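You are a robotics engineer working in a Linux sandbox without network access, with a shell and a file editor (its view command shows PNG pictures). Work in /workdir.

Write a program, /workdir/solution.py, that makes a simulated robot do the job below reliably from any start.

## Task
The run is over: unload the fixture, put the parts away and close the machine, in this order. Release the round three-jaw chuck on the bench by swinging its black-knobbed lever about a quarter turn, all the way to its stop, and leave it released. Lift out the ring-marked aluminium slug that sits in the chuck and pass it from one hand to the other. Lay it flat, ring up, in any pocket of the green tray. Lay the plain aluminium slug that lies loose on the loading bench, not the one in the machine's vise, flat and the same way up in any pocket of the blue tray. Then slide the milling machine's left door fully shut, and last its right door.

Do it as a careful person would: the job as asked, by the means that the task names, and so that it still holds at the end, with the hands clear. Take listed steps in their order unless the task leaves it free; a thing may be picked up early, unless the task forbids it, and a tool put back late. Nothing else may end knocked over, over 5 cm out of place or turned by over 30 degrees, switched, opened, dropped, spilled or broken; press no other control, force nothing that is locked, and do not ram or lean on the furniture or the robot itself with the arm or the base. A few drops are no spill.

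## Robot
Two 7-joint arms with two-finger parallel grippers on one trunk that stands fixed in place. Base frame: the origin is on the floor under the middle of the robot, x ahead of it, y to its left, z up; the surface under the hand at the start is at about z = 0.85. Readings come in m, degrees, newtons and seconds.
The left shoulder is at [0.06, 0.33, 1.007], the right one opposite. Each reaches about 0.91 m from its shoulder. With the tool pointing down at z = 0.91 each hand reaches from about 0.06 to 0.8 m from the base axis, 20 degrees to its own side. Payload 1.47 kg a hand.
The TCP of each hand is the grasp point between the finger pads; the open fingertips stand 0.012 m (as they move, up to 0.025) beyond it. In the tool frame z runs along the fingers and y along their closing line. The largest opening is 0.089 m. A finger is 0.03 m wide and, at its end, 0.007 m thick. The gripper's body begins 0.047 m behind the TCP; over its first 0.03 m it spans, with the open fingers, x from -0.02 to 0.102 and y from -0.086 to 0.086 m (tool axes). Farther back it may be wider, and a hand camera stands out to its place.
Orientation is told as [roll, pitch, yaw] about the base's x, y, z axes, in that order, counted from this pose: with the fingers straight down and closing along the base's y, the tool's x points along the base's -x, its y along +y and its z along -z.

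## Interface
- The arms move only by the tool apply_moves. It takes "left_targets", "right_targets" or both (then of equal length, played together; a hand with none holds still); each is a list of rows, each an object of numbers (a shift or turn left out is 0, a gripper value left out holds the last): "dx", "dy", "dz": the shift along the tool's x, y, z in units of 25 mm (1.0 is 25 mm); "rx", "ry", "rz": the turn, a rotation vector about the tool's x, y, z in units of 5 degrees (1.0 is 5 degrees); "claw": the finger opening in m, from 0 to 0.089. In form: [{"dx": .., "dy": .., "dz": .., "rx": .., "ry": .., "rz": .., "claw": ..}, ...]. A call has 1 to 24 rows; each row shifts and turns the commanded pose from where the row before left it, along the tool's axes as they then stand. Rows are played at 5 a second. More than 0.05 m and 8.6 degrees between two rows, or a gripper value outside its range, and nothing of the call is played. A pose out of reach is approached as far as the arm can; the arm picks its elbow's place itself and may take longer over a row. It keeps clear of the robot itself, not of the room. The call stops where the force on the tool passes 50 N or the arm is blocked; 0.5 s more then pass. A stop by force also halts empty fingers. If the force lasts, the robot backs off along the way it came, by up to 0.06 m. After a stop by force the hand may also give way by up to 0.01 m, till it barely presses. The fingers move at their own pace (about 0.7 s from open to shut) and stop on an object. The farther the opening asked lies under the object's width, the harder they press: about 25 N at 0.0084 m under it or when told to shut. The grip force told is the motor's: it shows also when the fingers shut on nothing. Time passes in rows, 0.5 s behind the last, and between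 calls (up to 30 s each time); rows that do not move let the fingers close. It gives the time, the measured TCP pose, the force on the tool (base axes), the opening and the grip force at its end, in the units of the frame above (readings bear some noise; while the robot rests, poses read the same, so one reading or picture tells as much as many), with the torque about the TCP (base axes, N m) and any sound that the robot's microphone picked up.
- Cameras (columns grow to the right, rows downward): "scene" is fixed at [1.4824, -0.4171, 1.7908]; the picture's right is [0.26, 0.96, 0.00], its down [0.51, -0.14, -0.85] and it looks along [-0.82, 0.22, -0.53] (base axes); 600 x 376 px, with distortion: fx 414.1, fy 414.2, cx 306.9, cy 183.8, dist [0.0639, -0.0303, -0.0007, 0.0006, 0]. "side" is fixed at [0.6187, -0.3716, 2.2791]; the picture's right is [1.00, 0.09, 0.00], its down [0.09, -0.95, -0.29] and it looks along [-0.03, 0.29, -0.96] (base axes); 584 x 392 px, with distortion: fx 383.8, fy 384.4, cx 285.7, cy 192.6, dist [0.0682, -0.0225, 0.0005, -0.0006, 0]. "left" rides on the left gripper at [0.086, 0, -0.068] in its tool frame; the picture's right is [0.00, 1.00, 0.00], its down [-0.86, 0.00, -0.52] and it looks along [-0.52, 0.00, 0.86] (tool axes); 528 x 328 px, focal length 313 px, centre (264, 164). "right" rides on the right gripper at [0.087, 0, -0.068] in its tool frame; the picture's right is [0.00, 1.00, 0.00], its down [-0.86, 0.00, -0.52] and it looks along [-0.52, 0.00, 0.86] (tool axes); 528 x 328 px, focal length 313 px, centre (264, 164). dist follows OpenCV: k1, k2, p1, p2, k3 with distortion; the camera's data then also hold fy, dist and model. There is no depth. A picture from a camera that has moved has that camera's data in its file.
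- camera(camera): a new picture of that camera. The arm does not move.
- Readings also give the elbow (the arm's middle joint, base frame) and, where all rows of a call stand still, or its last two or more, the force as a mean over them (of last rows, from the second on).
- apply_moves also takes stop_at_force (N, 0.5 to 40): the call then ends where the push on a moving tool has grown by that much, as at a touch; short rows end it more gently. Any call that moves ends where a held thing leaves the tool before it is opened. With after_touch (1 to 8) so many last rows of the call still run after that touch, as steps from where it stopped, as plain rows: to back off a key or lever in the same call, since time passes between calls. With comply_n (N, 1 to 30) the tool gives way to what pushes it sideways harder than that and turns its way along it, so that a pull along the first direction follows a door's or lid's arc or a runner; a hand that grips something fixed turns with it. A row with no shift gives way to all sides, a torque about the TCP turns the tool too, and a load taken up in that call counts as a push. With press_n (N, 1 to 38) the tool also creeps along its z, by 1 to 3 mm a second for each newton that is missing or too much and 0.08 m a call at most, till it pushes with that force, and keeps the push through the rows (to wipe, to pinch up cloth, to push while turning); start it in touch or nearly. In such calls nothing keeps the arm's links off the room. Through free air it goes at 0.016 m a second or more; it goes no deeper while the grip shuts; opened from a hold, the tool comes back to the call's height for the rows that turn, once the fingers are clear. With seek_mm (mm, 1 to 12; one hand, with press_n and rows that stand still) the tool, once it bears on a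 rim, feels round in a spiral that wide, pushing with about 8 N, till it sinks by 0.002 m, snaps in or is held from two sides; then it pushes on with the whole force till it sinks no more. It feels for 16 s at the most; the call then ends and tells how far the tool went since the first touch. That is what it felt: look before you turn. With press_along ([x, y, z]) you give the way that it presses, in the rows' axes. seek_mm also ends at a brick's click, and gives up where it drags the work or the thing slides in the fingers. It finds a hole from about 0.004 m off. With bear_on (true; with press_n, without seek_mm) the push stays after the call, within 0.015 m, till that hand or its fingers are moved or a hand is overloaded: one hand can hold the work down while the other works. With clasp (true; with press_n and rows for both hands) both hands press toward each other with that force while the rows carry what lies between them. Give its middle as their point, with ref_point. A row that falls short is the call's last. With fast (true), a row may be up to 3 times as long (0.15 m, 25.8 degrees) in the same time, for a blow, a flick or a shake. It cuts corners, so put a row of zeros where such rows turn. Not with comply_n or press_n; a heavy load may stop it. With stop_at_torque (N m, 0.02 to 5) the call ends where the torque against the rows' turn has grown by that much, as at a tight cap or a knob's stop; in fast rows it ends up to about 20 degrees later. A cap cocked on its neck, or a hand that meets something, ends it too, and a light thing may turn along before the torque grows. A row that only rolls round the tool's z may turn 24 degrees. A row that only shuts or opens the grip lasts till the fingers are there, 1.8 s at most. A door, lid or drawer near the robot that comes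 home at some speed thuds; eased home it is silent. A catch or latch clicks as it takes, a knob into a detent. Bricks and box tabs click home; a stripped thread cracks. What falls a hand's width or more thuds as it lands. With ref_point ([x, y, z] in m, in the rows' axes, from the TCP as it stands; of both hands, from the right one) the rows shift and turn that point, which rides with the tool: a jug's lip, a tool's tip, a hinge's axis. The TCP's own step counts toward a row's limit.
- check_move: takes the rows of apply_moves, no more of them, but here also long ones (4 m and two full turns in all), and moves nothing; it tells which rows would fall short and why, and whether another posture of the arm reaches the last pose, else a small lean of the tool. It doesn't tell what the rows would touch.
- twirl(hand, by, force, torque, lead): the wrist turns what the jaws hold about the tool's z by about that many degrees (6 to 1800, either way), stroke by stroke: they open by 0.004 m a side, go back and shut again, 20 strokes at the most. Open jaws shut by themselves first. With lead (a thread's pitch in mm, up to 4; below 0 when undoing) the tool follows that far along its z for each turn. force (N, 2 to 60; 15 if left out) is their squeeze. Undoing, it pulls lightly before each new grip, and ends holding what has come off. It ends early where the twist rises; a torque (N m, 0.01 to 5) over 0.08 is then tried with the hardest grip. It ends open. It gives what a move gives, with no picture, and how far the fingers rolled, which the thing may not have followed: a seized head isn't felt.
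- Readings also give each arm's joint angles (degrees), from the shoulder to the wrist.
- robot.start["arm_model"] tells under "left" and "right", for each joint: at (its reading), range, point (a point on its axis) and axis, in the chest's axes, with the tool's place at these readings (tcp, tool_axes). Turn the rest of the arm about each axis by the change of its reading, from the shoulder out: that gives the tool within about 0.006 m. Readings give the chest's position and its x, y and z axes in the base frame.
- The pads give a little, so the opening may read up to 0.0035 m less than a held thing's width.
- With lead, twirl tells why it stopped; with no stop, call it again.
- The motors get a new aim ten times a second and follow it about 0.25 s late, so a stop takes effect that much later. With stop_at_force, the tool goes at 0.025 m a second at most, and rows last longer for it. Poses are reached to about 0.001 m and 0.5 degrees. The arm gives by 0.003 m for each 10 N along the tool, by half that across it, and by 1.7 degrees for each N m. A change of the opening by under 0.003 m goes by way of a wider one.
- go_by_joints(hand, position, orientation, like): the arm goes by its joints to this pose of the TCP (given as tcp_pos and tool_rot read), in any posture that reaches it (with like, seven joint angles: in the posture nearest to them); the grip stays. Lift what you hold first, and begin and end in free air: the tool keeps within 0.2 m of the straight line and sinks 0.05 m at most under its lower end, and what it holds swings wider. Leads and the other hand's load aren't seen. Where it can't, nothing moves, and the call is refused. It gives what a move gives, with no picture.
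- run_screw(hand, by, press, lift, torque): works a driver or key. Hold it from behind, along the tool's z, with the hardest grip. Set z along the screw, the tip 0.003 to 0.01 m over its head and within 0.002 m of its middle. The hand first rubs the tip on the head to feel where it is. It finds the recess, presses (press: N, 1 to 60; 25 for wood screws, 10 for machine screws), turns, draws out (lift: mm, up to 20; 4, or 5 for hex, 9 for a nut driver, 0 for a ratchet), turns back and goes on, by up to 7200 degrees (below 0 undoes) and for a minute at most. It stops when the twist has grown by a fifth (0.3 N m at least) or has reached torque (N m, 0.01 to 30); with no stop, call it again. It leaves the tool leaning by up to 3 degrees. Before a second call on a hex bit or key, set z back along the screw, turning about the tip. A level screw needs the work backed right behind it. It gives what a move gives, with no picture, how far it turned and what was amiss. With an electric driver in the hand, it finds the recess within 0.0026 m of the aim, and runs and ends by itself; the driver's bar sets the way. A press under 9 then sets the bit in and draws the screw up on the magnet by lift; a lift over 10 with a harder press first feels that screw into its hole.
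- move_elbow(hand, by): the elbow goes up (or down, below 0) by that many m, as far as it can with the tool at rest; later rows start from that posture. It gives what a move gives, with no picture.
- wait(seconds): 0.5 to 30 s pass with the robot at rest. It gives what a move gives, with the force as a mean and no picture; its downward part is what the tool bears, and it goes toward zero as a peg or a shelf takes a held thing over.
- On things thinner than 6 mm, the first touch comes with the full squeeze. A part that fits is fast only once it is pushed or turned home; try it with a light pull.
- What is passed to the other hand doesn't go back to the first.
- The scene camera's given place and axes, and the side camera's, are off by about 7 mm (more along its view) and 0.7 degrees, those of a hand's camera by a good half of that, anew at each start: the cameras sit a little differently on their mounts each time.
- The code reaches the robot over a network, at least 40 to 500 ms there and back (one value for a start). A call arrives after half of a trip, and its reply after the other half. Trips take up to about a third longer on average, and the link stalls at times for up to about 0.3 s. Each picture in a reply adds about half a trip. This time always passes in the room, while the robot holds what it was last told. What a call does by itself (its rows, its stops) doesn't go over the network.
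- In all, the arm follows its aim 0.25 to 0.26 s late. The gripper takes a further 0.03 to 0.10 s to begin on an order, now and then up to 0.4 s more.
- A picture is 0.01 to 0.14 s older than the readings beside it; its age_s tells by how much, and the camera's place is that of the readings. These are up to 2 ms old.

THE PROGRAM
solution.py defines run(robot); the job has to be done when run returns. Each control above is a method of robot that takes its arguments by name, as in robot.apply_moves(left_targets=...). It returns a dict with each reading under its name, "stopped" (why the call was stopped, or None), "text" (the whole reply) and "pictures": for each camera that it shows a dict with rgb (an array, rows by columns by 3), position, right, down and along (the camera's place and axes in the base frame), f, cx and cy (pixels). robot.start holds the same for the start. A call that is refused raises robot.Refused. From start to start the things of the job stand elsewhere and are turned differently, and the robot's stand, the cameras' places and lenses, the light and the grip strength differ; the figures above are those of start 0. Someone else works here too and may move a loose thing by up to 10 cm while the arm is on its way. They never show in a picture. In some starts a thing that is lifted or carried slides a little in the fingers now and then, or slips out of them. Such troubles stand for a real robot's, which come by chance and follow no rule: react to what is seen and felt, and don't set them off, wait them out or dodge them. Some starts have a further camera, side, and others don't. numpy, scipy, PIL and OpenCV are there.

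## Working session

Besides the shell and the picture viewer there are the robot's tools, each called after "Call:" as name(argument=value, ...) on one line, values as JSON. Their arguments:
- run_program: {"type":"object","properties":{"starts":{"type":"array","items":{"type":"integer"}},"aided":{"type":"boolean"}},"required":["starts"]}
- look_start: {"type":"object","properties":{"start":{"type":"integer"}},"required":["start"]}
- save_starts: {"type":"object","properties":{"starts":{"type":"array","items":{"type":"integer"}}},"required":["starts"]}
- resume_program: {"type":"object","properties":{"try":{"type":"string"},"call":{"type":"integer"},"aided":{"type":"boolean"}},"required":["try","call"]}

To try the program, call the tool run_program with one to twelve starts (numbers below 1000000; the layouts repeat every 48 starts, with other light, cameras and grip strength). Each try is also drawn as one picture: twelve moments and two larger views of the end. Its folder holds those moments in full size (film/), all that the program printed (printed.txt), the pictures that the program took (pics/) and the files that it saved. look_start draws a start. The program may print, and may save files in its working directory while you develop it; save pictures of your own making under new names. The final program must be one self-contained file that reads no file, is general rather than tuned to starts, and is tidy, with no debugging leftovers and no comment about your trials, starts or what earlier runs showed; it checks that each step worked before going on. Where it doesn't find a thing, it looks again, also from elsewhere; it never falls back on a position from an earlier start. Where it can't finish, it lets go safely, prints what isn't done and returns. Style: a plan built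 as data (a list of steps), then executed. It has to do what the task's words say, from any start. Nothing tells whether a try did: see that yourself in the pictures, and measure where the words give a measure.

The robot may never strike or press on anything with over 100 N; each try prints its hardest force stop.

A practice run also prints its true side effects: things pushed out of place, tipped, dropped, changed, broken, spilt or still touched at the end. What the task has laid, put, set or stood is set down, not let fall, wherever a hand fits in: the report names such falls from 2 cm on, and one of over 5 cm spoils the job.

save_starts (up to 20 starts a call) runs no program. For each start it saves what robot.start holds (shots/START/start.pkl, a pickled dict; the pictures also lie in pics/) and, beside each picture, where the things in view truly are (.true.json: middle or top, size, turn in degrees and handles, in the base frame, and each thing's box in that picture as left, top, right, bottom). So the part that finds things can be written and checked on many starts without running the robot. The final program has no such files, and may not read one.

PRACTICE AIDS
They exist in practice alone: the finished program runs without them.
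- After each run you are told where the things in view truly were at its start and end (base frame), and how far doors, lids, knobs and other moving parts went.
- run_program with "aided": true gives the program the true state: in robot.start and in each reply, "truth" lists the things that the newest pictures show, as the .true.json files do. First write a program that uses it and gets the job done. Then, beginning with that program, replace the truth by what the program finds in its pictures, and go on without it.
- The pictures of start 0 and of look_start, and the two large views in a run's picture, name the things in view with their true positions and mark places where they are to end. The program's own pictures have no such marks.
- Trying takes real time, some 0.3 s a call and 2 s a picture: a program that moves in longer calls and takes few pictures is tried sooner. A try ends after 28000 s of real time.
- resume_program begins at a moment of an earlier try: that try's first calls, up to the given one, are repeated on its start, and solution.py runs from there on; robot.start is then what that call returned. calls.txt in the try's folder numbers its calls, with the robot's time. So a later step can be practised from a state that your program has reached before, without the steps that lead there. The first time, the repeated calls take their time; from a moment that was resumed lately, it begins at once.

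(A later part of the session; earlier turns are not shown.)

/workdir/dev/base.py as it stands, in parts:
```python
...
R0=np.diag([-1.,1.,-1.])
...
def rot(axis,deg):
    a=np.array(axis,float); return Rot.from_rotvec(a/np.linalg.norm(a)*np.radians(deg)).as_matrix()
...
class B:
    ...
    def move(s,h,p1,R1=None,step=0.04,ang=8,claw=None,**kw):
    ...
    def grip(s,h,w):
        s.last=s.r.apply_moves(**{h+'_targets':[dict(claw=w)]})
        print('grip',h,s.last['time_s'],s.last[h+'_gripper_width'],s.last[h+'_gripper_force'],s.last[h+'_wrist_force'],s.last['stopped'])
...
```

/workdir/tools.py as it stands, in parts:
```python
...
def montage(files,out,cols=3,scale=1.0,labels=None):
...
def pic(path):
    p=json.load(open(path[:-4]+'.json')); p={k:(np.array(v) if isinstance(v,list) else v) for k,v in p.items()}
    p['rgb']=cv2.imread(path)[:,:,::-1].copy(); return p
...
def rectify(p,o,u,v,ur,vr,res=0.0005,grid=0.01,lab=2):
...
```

View /workdir/v/a.png

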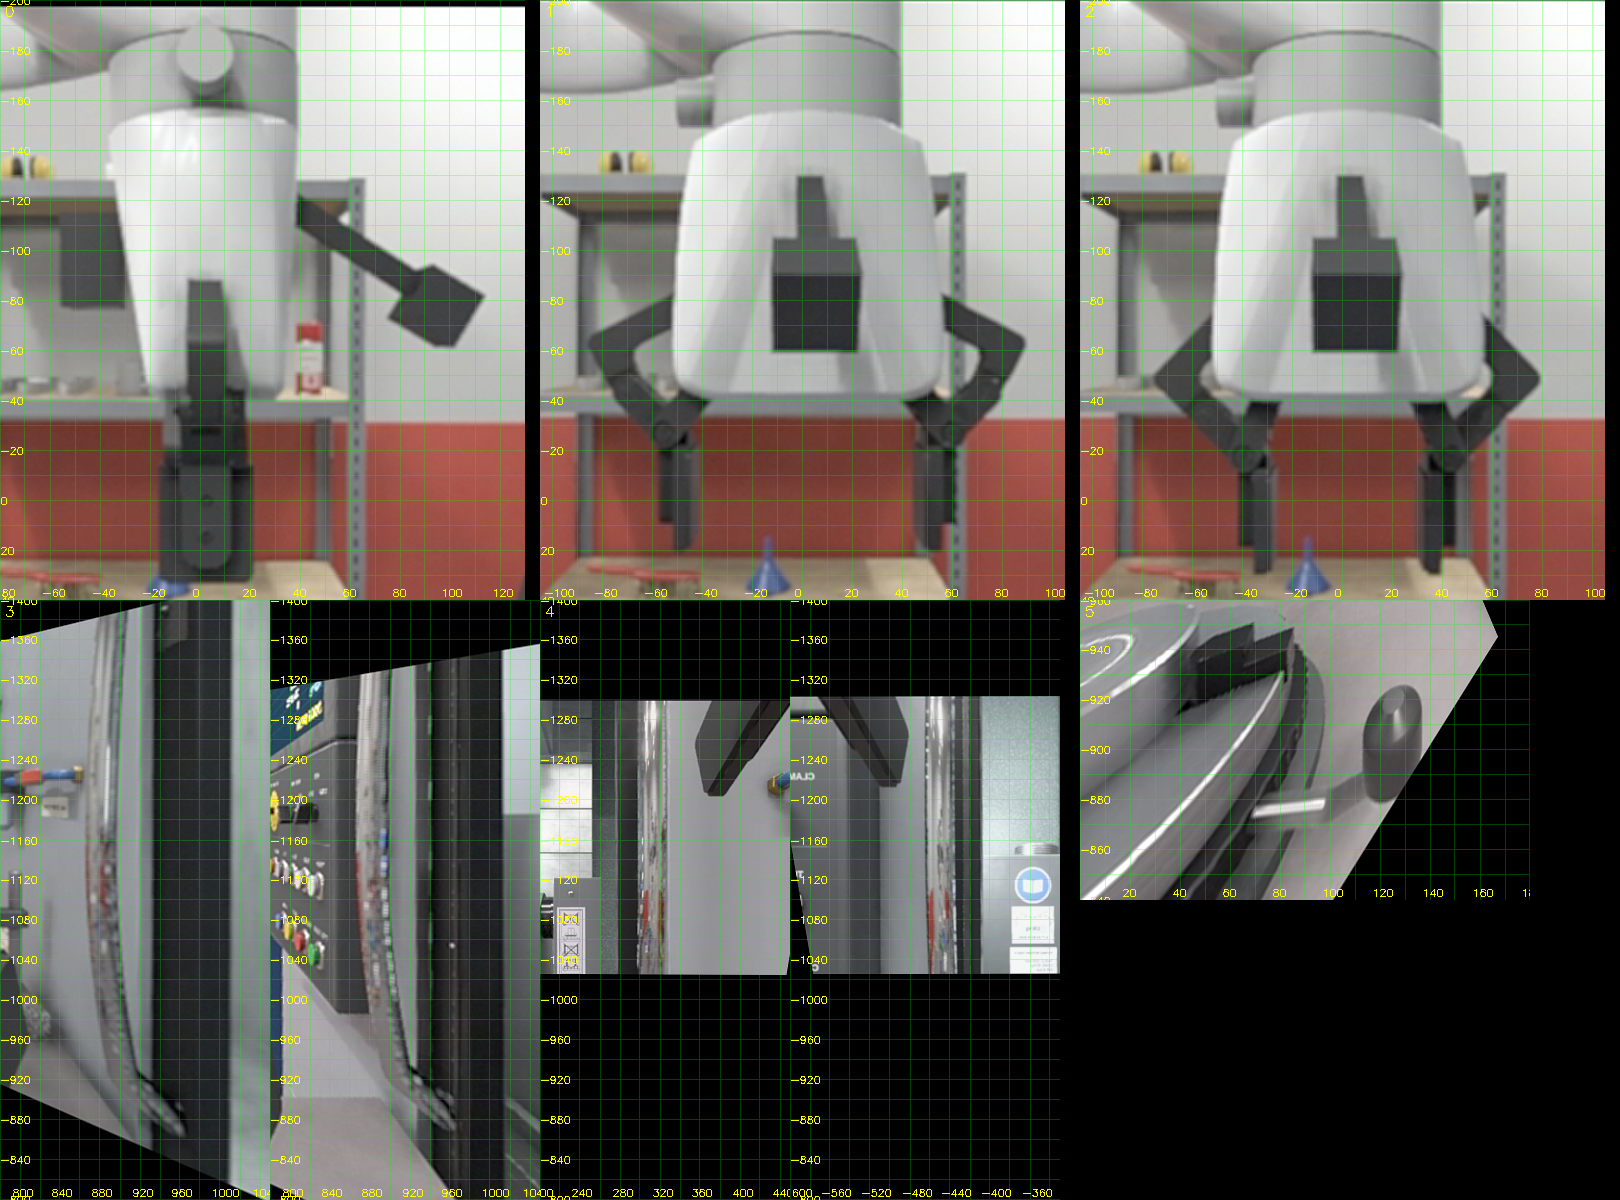

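```bash
cd /workdir; cat > dev/grip.py <<'EOF'
import numpy as np
from scipy.spatial import cKDTree
from dev.base import rot,R0
def box(c,h,R=np.eye(3),d=0.004):
    g=[np.linspace(-a,a,max(2,int(np.ceil(2*a/d))+1)) for a in h]
    P=np.stack(np.meshgrid(*g,indexing='ij'),-1).reshape(-1,3)
    return P@R.T+c
def bar(a,b,hx,hy):
    a=np.array(a);b=np.array(b); L=np.linalg.norm(b-a); z=(b-a)/L; x=np.array([1.,0,0]); 
    if abs(z[0])>0.1: x=np.cross([0,1.,0],z)
    return box((a+b)/2,(hx,hy,L/2),np.column_stack([x,np.cross(z,x),z]))
def gripper(w,d=0.004):
    y=0.035465-(0.0889-w)/2; z=np.sqrt(0.055**2-y*y); dz=z-0.042039
    P=[]
    for s in (1,-1):
        P.append(box([0,s*(w/2+0.0035),-0.008+dz],(0.015,0.0035,0.020)))
        P.append(box([0,s*(w/2+0.009),-0.010+dz],(0.009,0.003,0.016)))
        j=[0,s*(w/2+0.011),-0.034+dz]; k=[0,s*(w/2+0.026),-0.049+dz]
        P.append(box(j,(0.014,0.008,0.008)))
        P.append(bar(j,[0,s*0.02,-0.076],0.013,0.006))
        P.append(bar(j,k,0.008,0.007))
        a=np.arctan2(y,z)-np.radians(40.15); c,sn=np.cos(a),np.sin(a); e=np.array([0.047,0.024])
        e=np.array([e[0]*c+e[1]*sn,-e[0]*sn+e[1]*c]); el=[0,s*(0.035+e[0]),-0.091+e[1]]
        P.append(bar(k,el,0.007,0.006)); P.append(bar(el,[0,s*0.035,-0.091],0.007,0.006))
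    for zz in np.arange(-0.047,-0.15,-0.005):
        t=(-0.047-zz)/0.1; hx=0.022+0.016*t; hy=0.053-0.009*t*t
        B=box([0,0,zz],(hx,hy,0.0001),d=0.005); n=4-2*t
        P.append(B[(abs(B[:,0]/hx)**n+abs(B[:,1]/hy)**n)<=1.15])
    for zz in np.arange(-0.15,-0.29,-0.008):
        a=np.linspace(0,6.28,30); r=0.04 if zz>-0.19 else 0.047
        P.append(np.stack([r*np.cos(a),r*np.sin(a),a*0+zz],1))
    P.append(box([-0.043,0,-0.099],(0.013,0.016,0.019)))
    P.append(box([0.091,0,-0.081],(0.013,0.014,0.013),rot([0,1,0],-31)))
    P.append(bar([0.035,0,-0.12],[0.085,0,-0.088],0.005,0.005))
    return np.vstack(P)
def tool(az,tilt):
    """az: azimuth of camera side; tilt>0: camera above (body leans away from the camera side)"""
    return rot([0,0,1],az)@rot([0,1,0],-tilt)@rot([0,0,1],180)@R0
EOF
cat > dev/search.py <<'EOF'
from dev.grip import *
import itertools
GL=gripper(0.058); GLo=gripper(0.075); GR=gripper(0.078); GRc=gripper(0.058)
def grip_pose(body_az,tilt,depth,lead=0.0):
    # slug top centre = origin. lowest finger corner 'depth' under the top; pad placed for the longest contact line
    R=tool(body_az+180 if tilt>=0 else body_az,tilt)
    C=np.array([[x,0,z] for x in(-.015,.015) for z in(-0.017,0.021)])@R.T
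    tz=-depth-C[:,2].min()
    u=np.array([np.cos(np.radians(body_az)),np.sin(np.radians(body_az)),0])
    best=None
    for h in np.arange(-0.02,0.04,0.001):
        sc=[]
        for e in(-0.004,0,0.004):
            zs=np.arange(-0.029,-0.001,0.0005); Q=(np.array([0,0,1.])*zs[:,None]-(u*(h+e)+[0,0,tz]))@R
            sc.append(((abs(Q[:,0])<=.015)&(Q[:,2]<=.021)&(Q[:,2]>=-.017)).sum()*0.0005)
        s=np.mean(sc)-abs(h)*1e-3
        if best is None or s>best[0]: best=(s,h)
    return R,u*(best[1]+lead)+[0,0,tz],best
res=[]
if __name__=='__main__':
  for a in (-45,-40,-30,0,30,45,55,65,75,85):
    RL,pL,bl=grip_pose(0,a,0.02)
    T=cKDTree(GL@RL.T+pL); To=cKDTree(GLo@RL.T+pL)
    line=''
    for b in (-40,-30,-20,0,20,30,45,55,65):
        bb=None
        for g in (70,80,90,100,110,120):
            RR,pR,br=grip_pose(g,b,0.015)
            d=min(T.query(GR@RR.T+pR,distance_upper_bound=0.03)[0].min(),To.query(GRc@RR.T+pR,distance_upper_bound=0.03)[0].min())
            if bb is None or d>bb[0]: bb=(d,g)
        line+=' %4.1f@%3d'%(bb[0]*1000,bb[1])
    print('%3d'%a,line,np.round(bl,4))
EOF
python3 -m dev.search
```

```text
-45   0.3@120  0.3@120  0.2@ 80  0.2@ 80  0.2@ 80  0.3@120  0.3@110  0.3@110  0.3@ 70 [0.016 0.004]
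-40   0.2@ 90  0.2@ 80  0.2@ 90  0.3@ 90  0.2@ 90  0.2@ 80  0.1@100  0.3@120  0.3@110 [0.016 0.002]
-30   0.3@120  0.2@ 90  0.2@ 80  0.2@ 70  0.2@ 80  0.2@ 90  0.3@110  0.2@ 80  0.4@ 80 [0.0163 0.001 ]
  0   0.3@ 80  0.2@ 80  0.1@100  0.0@120  0.1@100  0.2@100  0.2@120  0.3@ 90  0.3@110 [0.019 0.   ]
 30   0.3@120  0.2@ 90  0.2@ 80  0.2@ 70  0.2@ 80  0.2@ 90  0.3@110  0.2@ 80  0.4@ 80 [0.0163 0.001 ]
 45   0.3@120  0.3@120  0.2@ 80  0.2@100  0.2@ 80  0.2@120  0.3@110  0.3@110  0.3@ 70 [0.016 0.004]
 55   0.3@120  0.3@ 70  0.3@ 90  0.3@ 90  0.3@ 90  0.3@ 70  0.1@ 90  0.3@ 80  0.2@110 [0.016 0.007]
 65   0.4@110  0.3@100  0.3@120  0.4@100  0.3@120  0.3@100  0.3@120  0.3@100  0.3@120 [0.0167 0.009 ]
 75   0.6@ 70  0.7@110  0.9@ 90  0.6@ 90  0.9@ 90  0.7@110  0.6@110  0.3@ 90  0.3@ 80 [0.0175 0.012 ]
 85   1.5@ 90  4.2@100  5.8@100  4.6@100  5.8@100  4.2@100  1.4@ 90  0.7@ 90  0.3@120 [0.0183 0.014 ]
```

```bash
cd /workdir; cat > dev/search2.py <<'EOF'
from dev.grip import *
from scipy.optimize import minimize
GL=gripper(0.058); GLo=gripper(0.068); GR=gripper(0.072); GRc=gripper(0.058)
def pose(body_az,tilt,depth,h):
    R=tool(body_az+180 if tilt>=0 else body_az,tilt)
    C=np.array([[x,0,z] for x in(-.015,.015) for z in(-0.017,0.021)])@R.T
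    u=np.array([np.cos(np.radians(body_az)),np.sin(np.radians(body_az)),0])
    return R,u*h+[0,0,-depth-C[:,2].min()],u
def contact(R,p,u,es=(-0.003,0,0.003)):
    zs=np.arange(-0.029,-0.001,0.00025); o=[]
    for e in es:
        Q=(np.array([0,0,1.])*zs[:,None]-(p+u*e))@R
        o.append(((abs(Q[:,0])<=.015)&(Q[:,2]<=.021)&(Q[:,2]>=-.017)).sum()*0.00025)
    return min(o)
def hmax(tilt,depth,need):
    ok=[h for h in np.arange(-0.02,0.03,0.001) if contact(*pose(0,tilt,depth,h))>=need]
    return (min(ok),max(ok)) if ok else None
if __name__=='__main__':
  for a,dep in ((90,0.027),(85,0.027),(80,0.027),(75,0.027),(70,0.027),(60,0.027),(90,0.012),(80,0.012)):
    hl=hmax(a,dep,0.017 if dep>0.02 else 0.009)[1]; hl=min(hl,0.015)
    RL,pL,u=pose(0,a,dep,hl)
    A=GL@RL.T+pL; T=cKDTree(A); To=cKDTree(GLo@RL.T+pL)
    line=''
    for b in (-40,-30,-20,0,20,30,40,50,60):
        bb=None; r=hmax(b,0.015,0.008)
        for g in (70,80,90,100,110,120):
          for h in (r[0],(r[0]+r[1])/2,r[1]):
            RR,pR,u=pose(g,b,0.015,h)
            d=min(T.query(GR@RR.T+pR,distance_upper_bound=0.02)[0].min(),To.query(GRc@RR.T+pR,distance_upper_bound=0.02)[0].min())
            if bb is None or d>bb[0]: bb=(d,g,h)
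        line+=' %4.1f@%3d,%3d'%(bb[0]*1000,bb[1],bb[2]*1000)
    print('%3d'%a,dep,'%.3f'%hl,line,flush=True)
EOF
time python3 -m dev.search2
```

```text
 90 0.027 0.015  10.0@ 90,  3 10.7@ 90,  4 11.1@100, -5  5.9@ 80,  0 11.1@100, -5 10.7@ 90,  4 10.0@ 90,  3  7.4@ 90,  3  3.2@ 90,  4
 85 0.027 0.015   5.6@100,  0  8.9@100, -1 10.0@100, -5  5.2@120,-11 10.0@100, -5  8.9@100, -1  5.6@100,  0  4.9@ 90,  3  1.0@100,  4
 80 0.027 0.015   3.6@100,  0  6.7@100, -1  7.1@100,  0  4.3@ 80,  0  7.1@100,  0  6.7@100, -1  3.6@100,  0  1.4@ 90,  5  0.9@ 90,  4
 75 0.027 0.015   2.0@100,  0  3.4@100,  1  4.3@110, -5  1.2@100,  0  4.3@110, -5  3.4@100,  1  2.0@100,  0  0.9@100,  3  0.5@120,  7
 70 0.027 0.014   0.6@ 90,  6  1.3@110, -1  1.2@110, -5  0.7@110,  0  1.2@110, -5  1.3@110, -1  0.6@ 90,  6  0.5@120,  5  0.4@ 90,  7
 60 0.027 0.012   0.3@ 70,  0  0.4@120,  1  0.5@120,  0  0.3@ 90,-11  0.5@120,  0  0.4@120,  1  0.3@ 70,  0  0.4@ 90,  8  0.3@120, 11
 90 0.012 0.015   3.9@ 90,  0  6.3@ 90,  1  8.8@100, -5  7.0@ 90,  0  8.8@100, -5  6.3@ 90,  1  3.9@ 90,  0  1.1@ 80,  8  0.4@120,  7
 80 0.012 0.015   0.7@ 90,  0  1.0@ 90,  1  1.7@100,  0  1.5@ 90,-11  1.7@100,  0  1.0@ 90,  1  0.7@ 90,  0  0.4@120,  8  0.4@ 70,  7
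real	0m35.983s
user	0m35.887s
sys	0m0.104s
```

```bash
cd /workdir; python3 -c "
from tools import *
D='runs/004_start0/pics/'
ims=[]
for f,z in (('009_left',0.903),('009_left',0.933),('009_left',0.919)):
    ims.append(rectify(pic(D+f+'.png'),[0.64,0.31,z],[0,1,0],[1,0,0],(-0.1,0.1),(-0.13,0.09),0.00035))
c,s=np.cos(np.radians(120)),np.sin(np.radians(120))
ims.append(rectify(pic(D+'011_left.png'),[0.64-0.006*s,0.31+0.006*c,0],[c,s,0],[0,0,-1],(0,0.1),(-0.95,-0.87),0.00017))
ims.append(rectify(pic(D+'006_left.png'),[0.64-0.006*s,0.31+0.006*c,0],[c,s,0],[0,0,-1],(0,0.1),(-0.95,-0.87),0.00017))
ims.append(rectify(pic('runs/005_start0/pics/014_left.png'),[0.64,0.31-0.006,0],[1,0,0],[0,0,-1],(0,0.1),(-0.95,-0.87),0.00017))
montage(ims,'v/a.png',3)"
```

```text
(no output)
```

View /workdir/v/a.png

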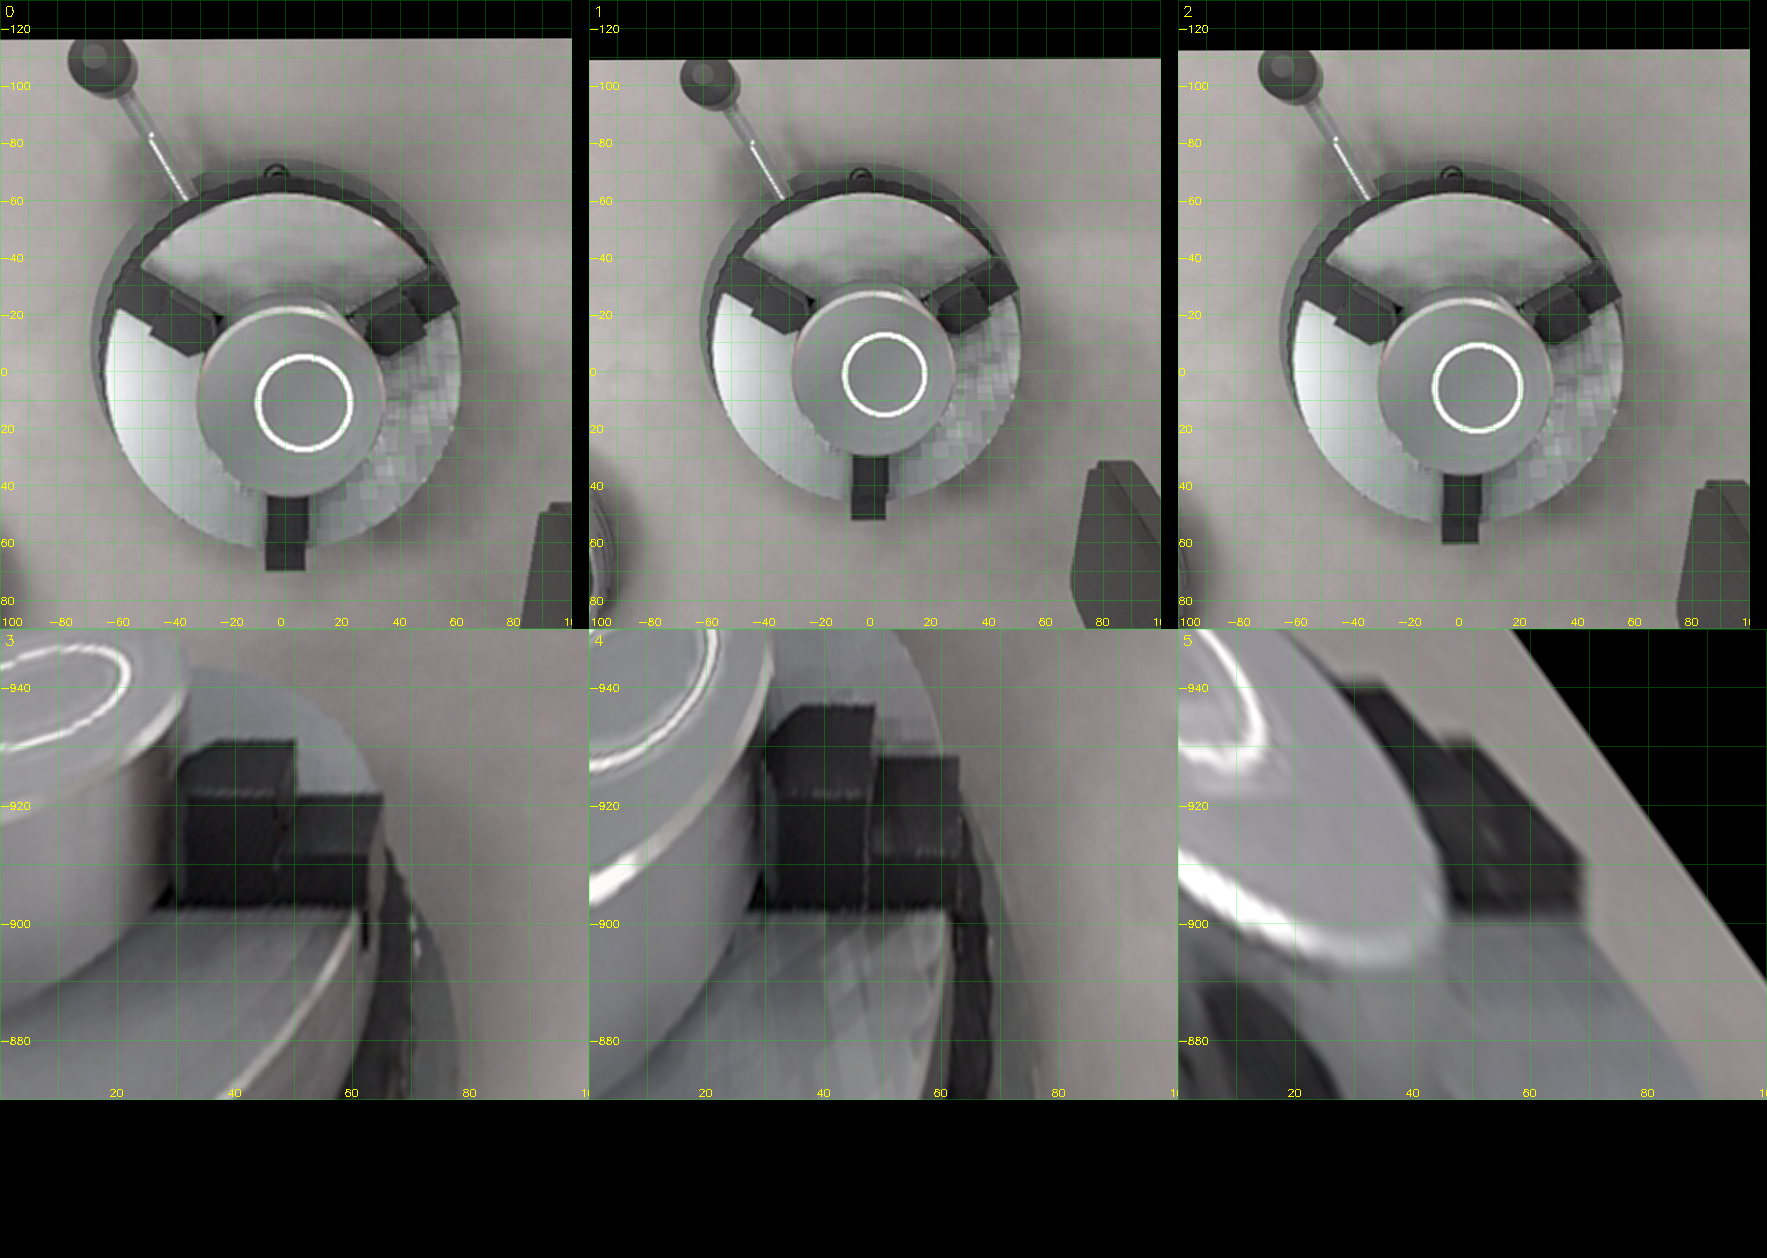

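```bash
cd /workdir; cat >> dev/base.py <<'EOF'
def tool(az,tilt=0):
    return rot([0,0,1],az)@rot([0,1,0],-tilt)@rot([0,0,1],180)@R0
class Kin:
    def __init__(s,start,h):
        m=start['arm_model'][h]; s.at=np.array(m['at']); s.rng=np.array(m['range'])
        C=np.array(start['chest axes']).T; c=np.array(start['chest position'])
        s.pt=np.array(m['point'])@C.T+c; s.ax=np.array(m['axis'])@C.T; s.ax/=np.linalg.norm(s.ax,axis=1)[:,None]
        s.p0=C@m['tcp']+c; s.R0=Rot.from_matrix(C@np.array(m['tool_axes']).T).as_matrix()
    def fk(s,q):
        Ms=Rot.from_rotvec(s.ax*np.radians(q-s.at)[:,None]).as_matrix()
        R=np.eye(3); t=np.zeros(3); P=[];A=[]
        for M,p,a in zip(Ms,s.pt,s.ax):
            P.append(R@p+t); A.append(R@a); t=t+R@(p-M@p); R=R@M
        return R@s.p0+t,R@s.R0,np.array(P),np.array(A)
    def ik(s,p,R,q,n=60,pull=None):
        q=np.array(q,float)
        for i in range(n):
            pp,RR,P,A=s.fk(q)
            e=np.r_[p-pp,0.3*Rot.from_matrix(R@RR.T).as_rotvec()]
            J=np.vstack([np.cross(A,pp-P).T,0.3*A.T])
            Ji=J.T@np.linalg.inv(J@J.T+1e-4*np.eye(6))
            d=Ji@e
            if pull is not None and i<n-10: d+=(np.eye(7)-Ji@J)@np.radians(pull-q)*0.3
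            d*=min(1,0.35/ (np.abs(d).max()+1e-9))
            q=np.clip(q+np.degrees(d),s.rng[:,0]+2,s.rng[:,1]-2)
        return q,np.linalg.norm(e)
def truth(r,name):
    t=r['truth']; t=t['things'] if isinstance(t,dict) else t
    for x in t:
        if x['name']==name: return x
EOF
cat dev/base.py > solution.py; cat >> solution.py <<'EOF'
def run(robot):
    b=B(robot); st=robot.start
    def cam(h):
        r=robot.camera(camera=h); p=r['pictures'][h]; P,R=b.pose(h)
        print('  cam in tool',np.round(R.T@(p['position']-P),4),np.round(R.T@p['along'],4),np.round(R.T@p['right'],4)); return r
    L=truth(st,'chuck lever'); piv=np.array(L['pivot']); k=np.array(L['handles'][0])
    hl=np.array(truth(st,'left sliding door')['handles'][0]); hr=np.array(truth(st,'right sliding door')['handles'][0])
    b.move('right',[0.35,-0.3,1.2],tool(90)); cam('right')
    b.move('right',[0.4,-0.3,1.2],tool(0)); cam('right')
    b.move('left',[0.4,0.3,1.15],tool(-90)); cam('left')
    b.move('left',k+[0,0,0.1],tool(30)); cam('left')
    b.move('left',k+[0,0,0.05],tool(30),claw=0.05); cam('left')
    b.move('left',k+[0,0,0.012],tool(30),stop_at_force=8); cam('left')
    b.grip('left',0.027)
    for a in range(200,105,-10):
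        p=piv+[0.125*np.cos(np.radians(a)),0.125*np.sin(np.radians(a)),0.065]
        r=b.move('left',p,tool(a-180),step=0.011,stop_at_force=25)
        print(a,truth(r,'chuck lever'),r['left_wrist_torque'])
        if r['stopped']: break
    print(r['text'][:400])
    b.grip('left',0.05)
    b.move('left',b.pose('left')[0]+[0,0,0.1]); r=cam('left'); print(truth(r,'chuck lever'))
    b.move('left',[0.6,0.3,1.12],tool(-10,45))
    b.move('left',hl+[-0.1,0,-0.04],tool(-15,75),claw=0.07); cam('left')
    b.move('left',hl+[-0.008,0,-0.04],tool(-15,75),stop_at_force=8); cam('left')
    b.grip('left',0.0)
    for i in range(1,9):
        r=b.move('left',hl+[-0.008,-0.046*i,-0.04],tool(-15-i*1.3,75+i),step=0.011,stop_at_force=35)
        print(truth(r,'left sliding door'),r['left_wrist_torque'])
        if r['stopped']: break
    print(r['text'][:300])
    b.grip('left',0.06)
    b.move('left',b.pose('left')[0]+[-0.1,0.04,0]); cam('left')
EOF
```

```text
(no output)
```

Call:
run_program(starts=[0], aided=true)

```text
start 0: the program ran to its end; ended at 86 s after 43 calls; force stops 0; side effects: none; picture: runs/006_start0/film.png
truly, at the start (base frame, m): chuck lever middle [0.539, 0.251, 0.896], turned to 90.3 degrees (shut 0.0, open 100.0); ring-marked aluminium slug middle [0.64, 0.31, 0.918], turned -90.0 degrees; done tray top [0.313, -0.378, 0.855], turned -122.0 degrees; round aluminium slug middle [0.434, 0.463, 0.865], turned -158.0 degrees; raw tray top [0.326, -0.047, 0.855], turned 14.0 degrees; left sliding door middle [0.969, 0.491, 1.372], slid to 0.353 (shut 0.0, open 0.353); right sliding door middle [0.969, -0.627, 1.372], slid to 0.353 (shut 0.0, open 0.353)
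truly, at the end (base frame, m): chuck lever middle [0.582, 0.411, 0.896], turned to -0.0 degrees (shut 0.0, open 100.0); ring-marked aluminium slug middle [0.64, 0.31, 0.917], turned -90.0 degrees; done tray top [0.313, -0.378, 0.855], turned -122.0 degrees; round aluminium slug middle [0.434, 0.463, 0.865], turned -158.0 degrees; raw tray top [0.326, -0.047, 0.855], turned 14.0 degrees; left sliding door middle [0.969, 0.138, 1.372], slid to 0.0 (shut 0.0, open 0.353); right sliding door middle [0.969, -0.627, 1.372], slid to 0.353 (shut 0.0, open 0.353); spoked aluminium wheel middle [0.755, 0.14, 0.864], turned -80.0 degrees; sponge middle [0.57, -0.01, 0.866]; inspection stamp middle [0.525, -0.3, 0.885], turned -85.0 degrees; oilstone middle [0.555, 0.1, 0.862], turned -15.0 degrees; green parts tray middle [0.313, -0.378, 0.859], turned -122.0 degrees; right chuck jaw middle [0.614, 0.265, 0.911], slid to -0.0 (shut 0.0, open 0.01); ink pad middle [0.525, -0.41, 0.856], turned -93.0 degrees; job card middle [0.555, -0.16, 0.851], turned -87.0 degrees; rear chuck jaw middle [0.692, 0.31, 0.911], slid to -0.0 (shut 0.0, open 0.01)
truly, parts that move: chuck lever turns from 0 (shut) to 100 (open) degrees: 90.3 at the start, -0 to 90.3 on the way, -0 at the end; left sliding door slides from 0 (shut) to 353 (open) mm: 353 at the start, 0 to 353 on the way, 0 at the end; right sliding door slides from 0 (shut) to 353 (open) mm: 353 at the start, 353 to 353 on the way, 353 at the end; right chuck jaw slides from 0 (shut) to 10 (open) mm: 7.9 at the start, -0 to 7.9 on the way, -0 at the end; left chuck jaw slides from 0 (shut) to 10 (open) mm: 7.9 at the start, -0 to 7.9 on the way, -0 at the end; rear chuck jaw slides from 0 (shut) to 10 (open) mm: 7.9 at the start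, -0 to 7.9 on the way, -0 at the end; gauge plunger knob slides from 0 (shut) to 15 (open) mm: -0 at the start, -0 to -0 on the way, -0 at the end; air valve lever turns from 0 (shut) to 90 (open) degrees: 90 at the start, 90 to 90 on the way, 90 at the end
es', 'axis': [0.0, 1.0, 0.0], 'now': 0.211, 'shut_open': [0.0, 0.353]} [0.87, 0.08, 0.42]
left t 69.5 err mm [-0.1  0.5  0.9] deg 0.3 stop None F [0.4, 11.5, 1.7] w 0.0283 q [19.3, 43.9, -1.4, 57.7, 107.3, 2.0, -106.9] []
{'name': 'left sliding door', 'centre': [0.969, 0.303, 1.372], 'handles': [[0.878, 0.126, 1.16]], 'moves': 'slides', 'axis': [0.0, 1.0, 0.0], 'now': 0.1653, 'shut_open': [0.0, 0.353]} [0.86, 0.05, 0.46]
left t 72.2 err mm [0.  0.2 0.3] deg 0.1 stop None F [3.5, 11.0, 0.1] w 0.0287 q [22.7, 48.3, -1.2, 51.5, 105.1, -0.4, -104.1] []
{'name': 'left sliding door', 'centre': [0.969, 0.257, 1.372], 'handles': [[0.878, 0.079, 1.16]], 'moves': 'slides', 'axis': [0.0, 1.0, 0.0], 'now': 0.1187, 'shut_open': [0.0, 0.353]} [0.85, -0.04, 0.43]
left t 75.0 err mm [-0.4 -0.6  0.2] deg 0.1 stop None F [5.8, 10.4, -1.5] w 0.0287 q [27.1, 53.7, -3.3, 45.3, 95.4, -1.8, -92.4] []
{'name': 'left sliding door', 'centre': [0.969, 0.21, 1.372], 'handles': [[0.878, 0.032, 1.16]], 'moves': 'slides', 'axis': [0.0, 1.0, 0.0], 'now': 0.0716, 'shut_open': [0.0, 0.353]} [0.8, -0.08, 0.44]
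left t 77.8 err mm [-1.  -0.7  0.2] deg 0.4 stop None F [8.5, 11.2, -1.6] w 0.0287 q [32.2, 61.1, -10.8, 37.5, 82.6, -1.4, -72.7] []
{'name': 'left sliding door', 'centre': [0.969, 0.163, 1.372], 'handles': [[0.878, -0.015, 1.16]], 'moves': 'slides', 'axis': [0.0, 1.0, 0.0], 'now': 0.025, 'shut_open': [0.0, 0.353]} [0.83, -0.09, 0.41]
left t 81.0 err mm [ 6.7 16.8  2.5] deg 1.5 stop stopped in row 5 (left hand): the force on the tool changed by as much as was asked; the commanded pose now lies on the row's line, as far along as the tool got F [23.8, -8.3, 5.0] w 0.028 q [30.6, 70.7, -13.5, 27.3, 42.7, -0.7, -30.7] []
{'name': 'left sliding door', 'centre': [0.969, 0.138, 1.372], 'handles': [[0.878, -0.04, 1.16]], 'moves': 'slides', 'axis': [0.0, 1.0, 0.0], 'now': 0.0, 'shut_open': [0.0, 0.353]} [0.28, -0.24, 0.05]
time_s: 81.0
left_tcp_pos: [0.8767, -0.0382, 1.1225]
left_tool_rot: [-7.2, 83.1, 148.7]
left_wrist_force: [23.8, -8.3, 5.0]
left_wrist_torque: [0.28, -0.24, 0.05]
left_gripper_width: 0.028
left_gripper_force: 25.2
left_joint angles: [30.6, 70.7, -13.5, 27.3, 42.7, -0.7, -30.7]
left_elbow: [0.3161, 0
grip left 83.3 0.0598 0.1 [0.3, 0.5, 0.2] None
left t 85.2 err mm [-3.9 -2.5 -1.4] deg 1.1 stop None F [0.0, -0.1, 0.1] w 0.0598 q [-2.8, 45.1, 52.7, 86.5, 31.3, -34.7, -60.3] []
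  cam in tool [ 0.0871 -0.0015 -0.0674] [-5.172e-01 -6.000e-04  8.558e-01] [-8.e-04  1.e+00  1.e-04]
```

```bash
cd /workdir; cat $(ls -d runs/* | tail -1)/printed.txt | cut -c1-230 | grep -v '^left_\|^right_\|^chest' | sed 's/stop None//; s/\[\]$//' | head -70
```

```text
right t 3.1 err mm [-0.9 -0.7 -0.1] deg 0.3  F [-0.1, -0.3, 0.1] w 0.0888 q [17.5, -30.0, -7.1, 105.5, -3.6, 104.1, -79.7] 
  cam in tool [ 0.0877 -0.0013 -0.067 ] [-0.5177  0.0021  0.8556] [ 0.002   1.     -0.0012]
right t 7.0 err mm [ 0.   2.1 -0.1] deg 0.5  F [-1.0, -0.7, 1.6] w 0.0888 q [-1.1, -20.5, 4.8, 98.5, 1.4, 102.0, 4.1] 
  cam in tool [ 0.0858 -0.0005 -0.0666] [-5.171e-01 -2.000e-04  8.559e-01] [0.0019 1.     0.0013]
left t 11.0 err mm [-0.3  1.1  0.8] deg 0.1  F [0.2, -0.7, -0.2] w 0.0885 q [20.7, -24.7, -11.4, 109.9, -4.7, 94.2, -80.0] 
  cam in tool [ 0.0871 -0.0001 -0.0677] [-0.5183 -0.0014  0.8552] [-1.7e-03  1.0e+00  8.0e-04]
left t 15.4 err mm [-0.1 -0.9 -1.6] deg 0.3  F [0.7, -0.5, 0.7] w 0.0885 q [9.9, 0.9, 0.1, 110.1, 0.0, 69.2, 40.3] 
  cam in tool [ 0.0871  0.0002 -0.0677] [-5.159e-01 -7.000e-04  8.566e-01] [-2.4e-03  1.0e+00 -6.0e-04]
left t 17.4 err mm [0.7 1.4 0.8] deg 0.1  F [0.1, 0.7, 1.7] w 0.0499 q [9.7, 2.6, 0.0, 116.1, 0.0, 61.2, 39.7] 
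  cam in tool [ 0.0869 -0.0001 -0.0671] [-5.173e-01 -2.000e-04  8.558e-01] [-0.0000e+00  1.0001e+00  2.0000e-04]
left t 20.4 err mm [ 0.6 -0.8 -0.9] deg 0.0  F [-0.1, 0.3, -0.7] w 0.0499 q [9.8, 5.2, 0.2, 119.8, 0.0, 55.0, 40.0] 
  cam in tool [ 0.0866  0.0001 -0.0685] [-0.5158  0.0013  0.8567] [-0.      1.0001 -0.0015]
grip left 22.6 0.0268 0.2 [0.5, 1.1, -1.6] None
left t 24.4 err mm [ 0.6 -2.1  0.2] deg 0.4  F [1.7, -4.8, -0.8] w 0.0276 q [8.4, 2.7, -0.3, 122.8, -0.1, 54.2, 27.9] 
200 {'name': 'chuck lever', 'centre': [0.532, 0.266, 0.896], 'handles': [[0.524, 0.262, 0.903]], 'moves': 'turns', 'axis': [0.0, 0.0, 1.0], 'pivot': [0.64, 0.31, 0.85], 'now': 82.3, 'shut_open': [0.0, 100.0]} [-0.06, -0.05, 0.02]
left t 26.4 err mm [-0.4 -0.8  0.2] deg 0.4  F [-0.4, -3.5, 0.5] w 0.0276 q [6.7, 1.3, -1.5, 124.4, 0.4, 54.3, 14.7] 
190 {'name': 'chuck lever', 'centre': [0.526, 0.286, 0.896], 'handles': [[0.518, 0.285, 0.903]], 'moves': 'turns', 'axis': [0.0, 0.0, 1.0], 'pivot': [0.64, 0.31, 0.85], 'now': 71.7, 'shut_open': [0.0, 100.0]} [-0.08, -0.04, 0.01]
left t 28.2 err mm [-0.5  1.   0. ] deg 0.3  F [-0.4, -4.3, 0.8] w 0.0276 q [5.1, 0.9, -2.7, 124.9, 0.0, 54.6, 2.4] 
180 {'name': 'chuck lever', 'centre': [0.523, 0.308, 0.896], 'handles': [[0.515, 0.308, 0.903]], 'moves': 'turns', 'axis': [0.0, 0.0, 1.0], 'pivot': [0.64, 0.31, 0.85], 'now': 60.8, 'shut_open': [0.0, 100.0]} [-0.07, -0.02, -0.01]
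left t 29.9 err mm [-0.9  0.2  0. ] deg 0.4  F [1.0, -3.7, 1.2] w 0.0276 q [3.7, 0.6, -3.9, 125.3, 0.0, 53.7, -10.1] 
170 {'name': 'chuck lever', 'centre': [0.525, 0.328, 0.896], 'handles': [[0.516, 0.329, 0.903]], 'moves': 'turns', 'axis': [0.0, 0.0, 1.0], 'pivot': [0.64, 0.31, 0.85], 'now': 51.3, 'shut_open': [0.0, 100.0]} [-0.09, -0.03, 0.07]
left t 31.7 err mm [-0.6 -0.5 -0.6] deg 0.5  F [-0.4, -4.3, 0.8] w 0.0276 q [2.2, 2.3, -5.1, 123.2, 0.4, 54.9, -23.4] 
160 {'name': 'chuck lever', 'centre': [0.529, 0.347, 0.896], 'handles': [[0.521, 0.349, 0.903]], 'moves': 'turns', 'axis': [0.0, 0.0, 1.0], 'pivot': [0.64, 0.31, 0.85], 'now': 41.7, 'shut_open': [0.0, 100.0]} [-0.09, -0.02, 0.0]
left t 33.5 err mm [-0.4  0.2 -0.7] deg 0.4  F [-1.2, -4.2, -0.5] w 0.0276 q [0.7, 3.9, -5.8, 121.4, 0.0, 54.5, -35.2] 
150 {'name': 'chuck lever', 'centre': [0.538, 0.366, 0.896], 'handles': [[0.53, 0.37, 0.903]], 'moves': 'turns', 'axis': [0.0, 0.0, 1.0], 'pivot': [0.64, 0.31, 0.85], 'now': 31.3, 'shut_open': [0.0, 100.0]} [-0.06, 0.0, 0.02]
left t 35.3 err mm [ 0.1  0.5 -0.6] deg 0.3  F [-2.7, -2.6, 0.0] w 0.0276 q [-1.0, 6.8, -6.3, 117.8, 0.9, 55.6, -47.6] 
140 {'name': 'chuck lever', 'centre': [0.549, 0.383, 0.896], 'handles': [[0.543, 0.388, 0.903]], 'moves': 'turns', 'axis': [0.0, 0.0, 1.0], 'pivot': [0.64, 0.31, 0.85], 'now': 21.2, 'shut_open': [0.0, 100.0]} [-0.06, 0.04, -0.04]
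left t 37.1 err mm [0.2 0.8 0.5] deg 0.3  F [-2.3, -2.1, 0.1] w 0.0276 q [-2.8, 10.0, -6.3, 113.4, 1.4, 57.0, -59.8] 
130 {'name': 'chuck lever', 'centre': [0.563, 0.398, 0.896], 'handles': [[0.558, 0.404, 0.903]], 'moves': 'turns', 'axis': [0.0, 0.0, 1.0], 'pivot': [0.64, 0.31, 0.85], 'now': 11.1, 'shut_open': [0.0, 100.0]} [-0.08, 0.07, 0.01]
left t 38.9 err mm [-0.2  0.5  0.7] deg 0.2  F [-2.4, -2.6, 0.3] w 0.0276 q [-4.5, 13.2, -5.7, 109.2, 1.6, 57.5, -71.0] 
120 {'name': 'chuck lever', 'centre': [0.579, 0.41, 0.896], 'handles': [[0.575, 0.417, 0.903]], 'moves': 'turns', 'axis': [0.0, 0.0, 1.0], 'pivot': [0.64, 0.31, 0.85], 'now': 1.3, 'shut_open': [0.0, 100.0]} [-0.09, 0.09, 0.01]
left t 40.8 err mm [-15.8  -8.3   0. ] deg 3.2 stop stopped in row 2 (left hand): the force on the tool changed by as much as was asked; the commanded pose now lies on the row's line, as far along as the tool got F [-6.6, -2.2, 3.
110 {'name': 'chuck lever', 'centre': [0.582, 0.411, 0.896], 'handles': [[0.578, 0.418, 0.903]], 'moves': 'turns', 'axis': [0.0, 0.0, 1.0], 'pivot': [0.64, 0.31, 0.85], 'now': -0.0, 'shut_open': [0.0, 100.0]} [-0.05, 0.15, -0.01]
time_s: 40.8
grip left 43.1 0.05 0.2 [0.6, 0.1, 0.0] None
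left t 44.6 err mm [ 1.8 -0.2 -2.1] deg 0.7  F [-0.4, -0.4, -1.3] w 0.05 q [-5.4, 11.4, -4.7, 95.0, 0.8, 75.0, -77.8] 
  cam in tool [ 0.0871 -0.0005 -0.0682] [-5.173e-01  2.000e-04  8.559e-01] [9.e-04 1.e+00 3.e-04]
{'name': 'chuck lever', 'centre': [0.582, 0.411, 0.896], 'handles': [[0.578, 0.418, 0.903]], 'moves': 'turns', 'axis': [0.0, 0.0, 1.0], 'pivot': [0.64, 0.31, 0.85], 'now': -0.0, 'shut_open': [0.0, 100.0]}
left t 48.1 err mm [-0.9  1.4  2.8] deg 0.3  F [-0.3, -0.1, 0.0] w 0.05 q [-4.5, -16.6, 6.4, 128.3, 17.8, 24.6, -20.8] 
left t 50.2 err mm [ 1.3 -0.2 -1.5] deg 0.2  F [0.0, 0.0, 0.0] w 0.0698 q [6.7, 16.7, -4.9, 95.0, 115.8, 14.5, -118.6] 
  cam in tool [ 0.0871  0.0004 -0.068 ] [-5.160e-01 -4.000e-04  8.566e-01] [-2.000e-04  9.999e-01  5.000e-04]
left t 55.3 err mm [-2.  -1.9  1.9] deg 0.3  F [-0.1, -0.7, 1.4] w 0.0698 q [6.8, 35.1, -5.9, 71.3, 97.7, 13.8, -98.0] 
  cam in tool [ 0.0865 -0.0004 -0.0674] [-0.5163 -0.0013  0.8564] [-1.0e-04  1.0e+00  1.4e-03]
grip left 57.6 0.0283 24.7 [1.4, 3.5, -0.1] None
left t 60.5 err mm [-1.  11.4  1.4] deg 1.2  F [-3.2, 9.7, 1.2] w 0.0283 q [9.4, 36.0, -4.9, 69.9, 99.2, 10.4, -99.6] 
{'name': 'left sliding door', 'centre': [0.969, 0.453, 1.372], 'handles': [[0.878, 0.275, 1.16]], 'moves': 'slides', 'axis': [0.0, 1.0, 0.0], 'now': 0.3149, 'shut_open': [0.0, 0.353]} [0.34, 0.1, 0.35]
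left t 63.9 err mm [-0.5 -0.4  1.2] deg 0.5  F [-6.1, 12.1, 0.7] w 0.0283 q [12.7, 38.0, -2.9, 66.8, 103.2, 7.5, -103.7] 
{'name': 'left sliding door', 'centre': [0.969, 0.395, 1.372], 'handles': [[0.878, 0.217, 1.16]], 'moves': 'slides', 'axis': [0.0, 1.0, 0.0], 'now': 0.2568, 'shut_open': [0.0, 0.353]} [0.67, 0.14, 0.3]
left t 66.6 err mm [-0.3 -0.1  0.9] deg 0.5  F [-3.8, 11.5, 1.4] w 0.0283 q [16.0, 40.5, -1.9, 62.9, 104.6, 4.5, -104.7] 
{'name': 'left sliding door', 'centre': [0.969, 0.349, 1.372], 'handles': [[0.878, 0.171, 1.16]], 'moves': 'slides', 'axis': [0.0, 1.0, 0.0], 'now': 0.211, 'shut_open': [0.0, 0.353]} [0.87, 0.08, 0.42]
left t 69.5 err mm [-0.1  0.5  0.9] deg 0.3  F [0.4, 11.5, 1.7] w 0.0283 q [19.3, 43.9, -1.4, 57.7, 107.3, 2.0, -106.9] 
{'name': 'left sliding door', 'centre': [0.969, 0.303, 1.372], 'handles': [[0.878, 0.126, 1.16]], 'moves': 'slides', 'axis': [0.0, 1.0, 0.0], 'now': 0.1653, 'shut_open': [0.0, 0.353]} [0.86, 0.05, 0.46]
left t 72.2 err mm [0.  0.2 0.3] deg 0.1  F [3.5, 11.0, 0.1] w 0.0287 q [22.7, 48.3, -1.2, 51.5, 105.1, -0.4, -104.1] 
{'name': 'left sliding door', 'centre': [0.969, 0.257, 1.372], 'handles': [[0.878, 0.079, 1.16]], 'moves': 'slides', 'axis': [0.0, 1.0, 0.0], 'now': 0.1187, 'shut_open': [0.0, 0.353]} [0.85, -0.04, 0.43]
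left t 75.0 err mm [-0.4 -0.6  0.2] deg 0.1  F [5.8, 10.4, -1.5] w 0.0287 q [27.1, 53.7, -3.3, 45.3, 95.4, -1.8, -92.4] 
{'name': 'left sliding door', 'centre': [0.969, 0.21, 1.372], 'handles': [[0.878, 0.032, 1.16]], 'moves': 'slides', 'axis': [0.0, 1.0, 0.0], 'now': 0.0716, 'shut_open': [0.0, 0.353]} [0.8, -0.08, 0.44]
left t 77.8 err mm [-1.  -0.7  0.2] deg 0.4  F [8.5, 11.2, -1.6] w 0.0287 q [32.2, 61.1, -10.8, 37.5, 82.6, -1.4, -72.7] 
{'name': 'left sliding door', 'centre': [0.969, 0.163, 1.372], 'handles': [[0.878, -0.015, 1.16]], 'moves': 'slides', 'axis': [0.0, 1.0, 0.0], 'now': 0.025, 'shut_open': [0.0, 0.353]} [0.83, -0.09, 0.41]
left t 81.0 err mm [ 6.7 16.8  2.5] deg 1.5 stop stopped in row 5 (left hand): the force on the tool changed by as much as was asked; the commanded pose now lies on the row's line, as far along as the tool got F [23.8, -8.3, 5.0] 
{'name': 'left sliding door', 'centre': [0.969, 0.138, 1.372], 'handles': [[0.878, -0.04, 1.16]], 'moves': 'slides', 'axis': [0.0, 1.0, 0.0], 'now': 0.0, 'shut_open': [0.0, 0.353]} [0.28, -0.24, 0.05]
time_s: 81.0
grip left 83.3 0.0598 0.1 [0.3, 0.5, 0.2] None
left t 85.2 err mm [-3.9 -2.5 -1.4] deg 1.1  F [0.0, -0.1, 0.1] w 0.0598 q [-2.8, 45.1, 52.7, 86.5, 31.3, -34.7, -60.3] 
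  cam in tool [ 0.0871 -0.0015 -0.0674] [-5.172e-01 -6.000e-04  8.558e-01] [-8.e-04  1.e+00  1.e-04]
```

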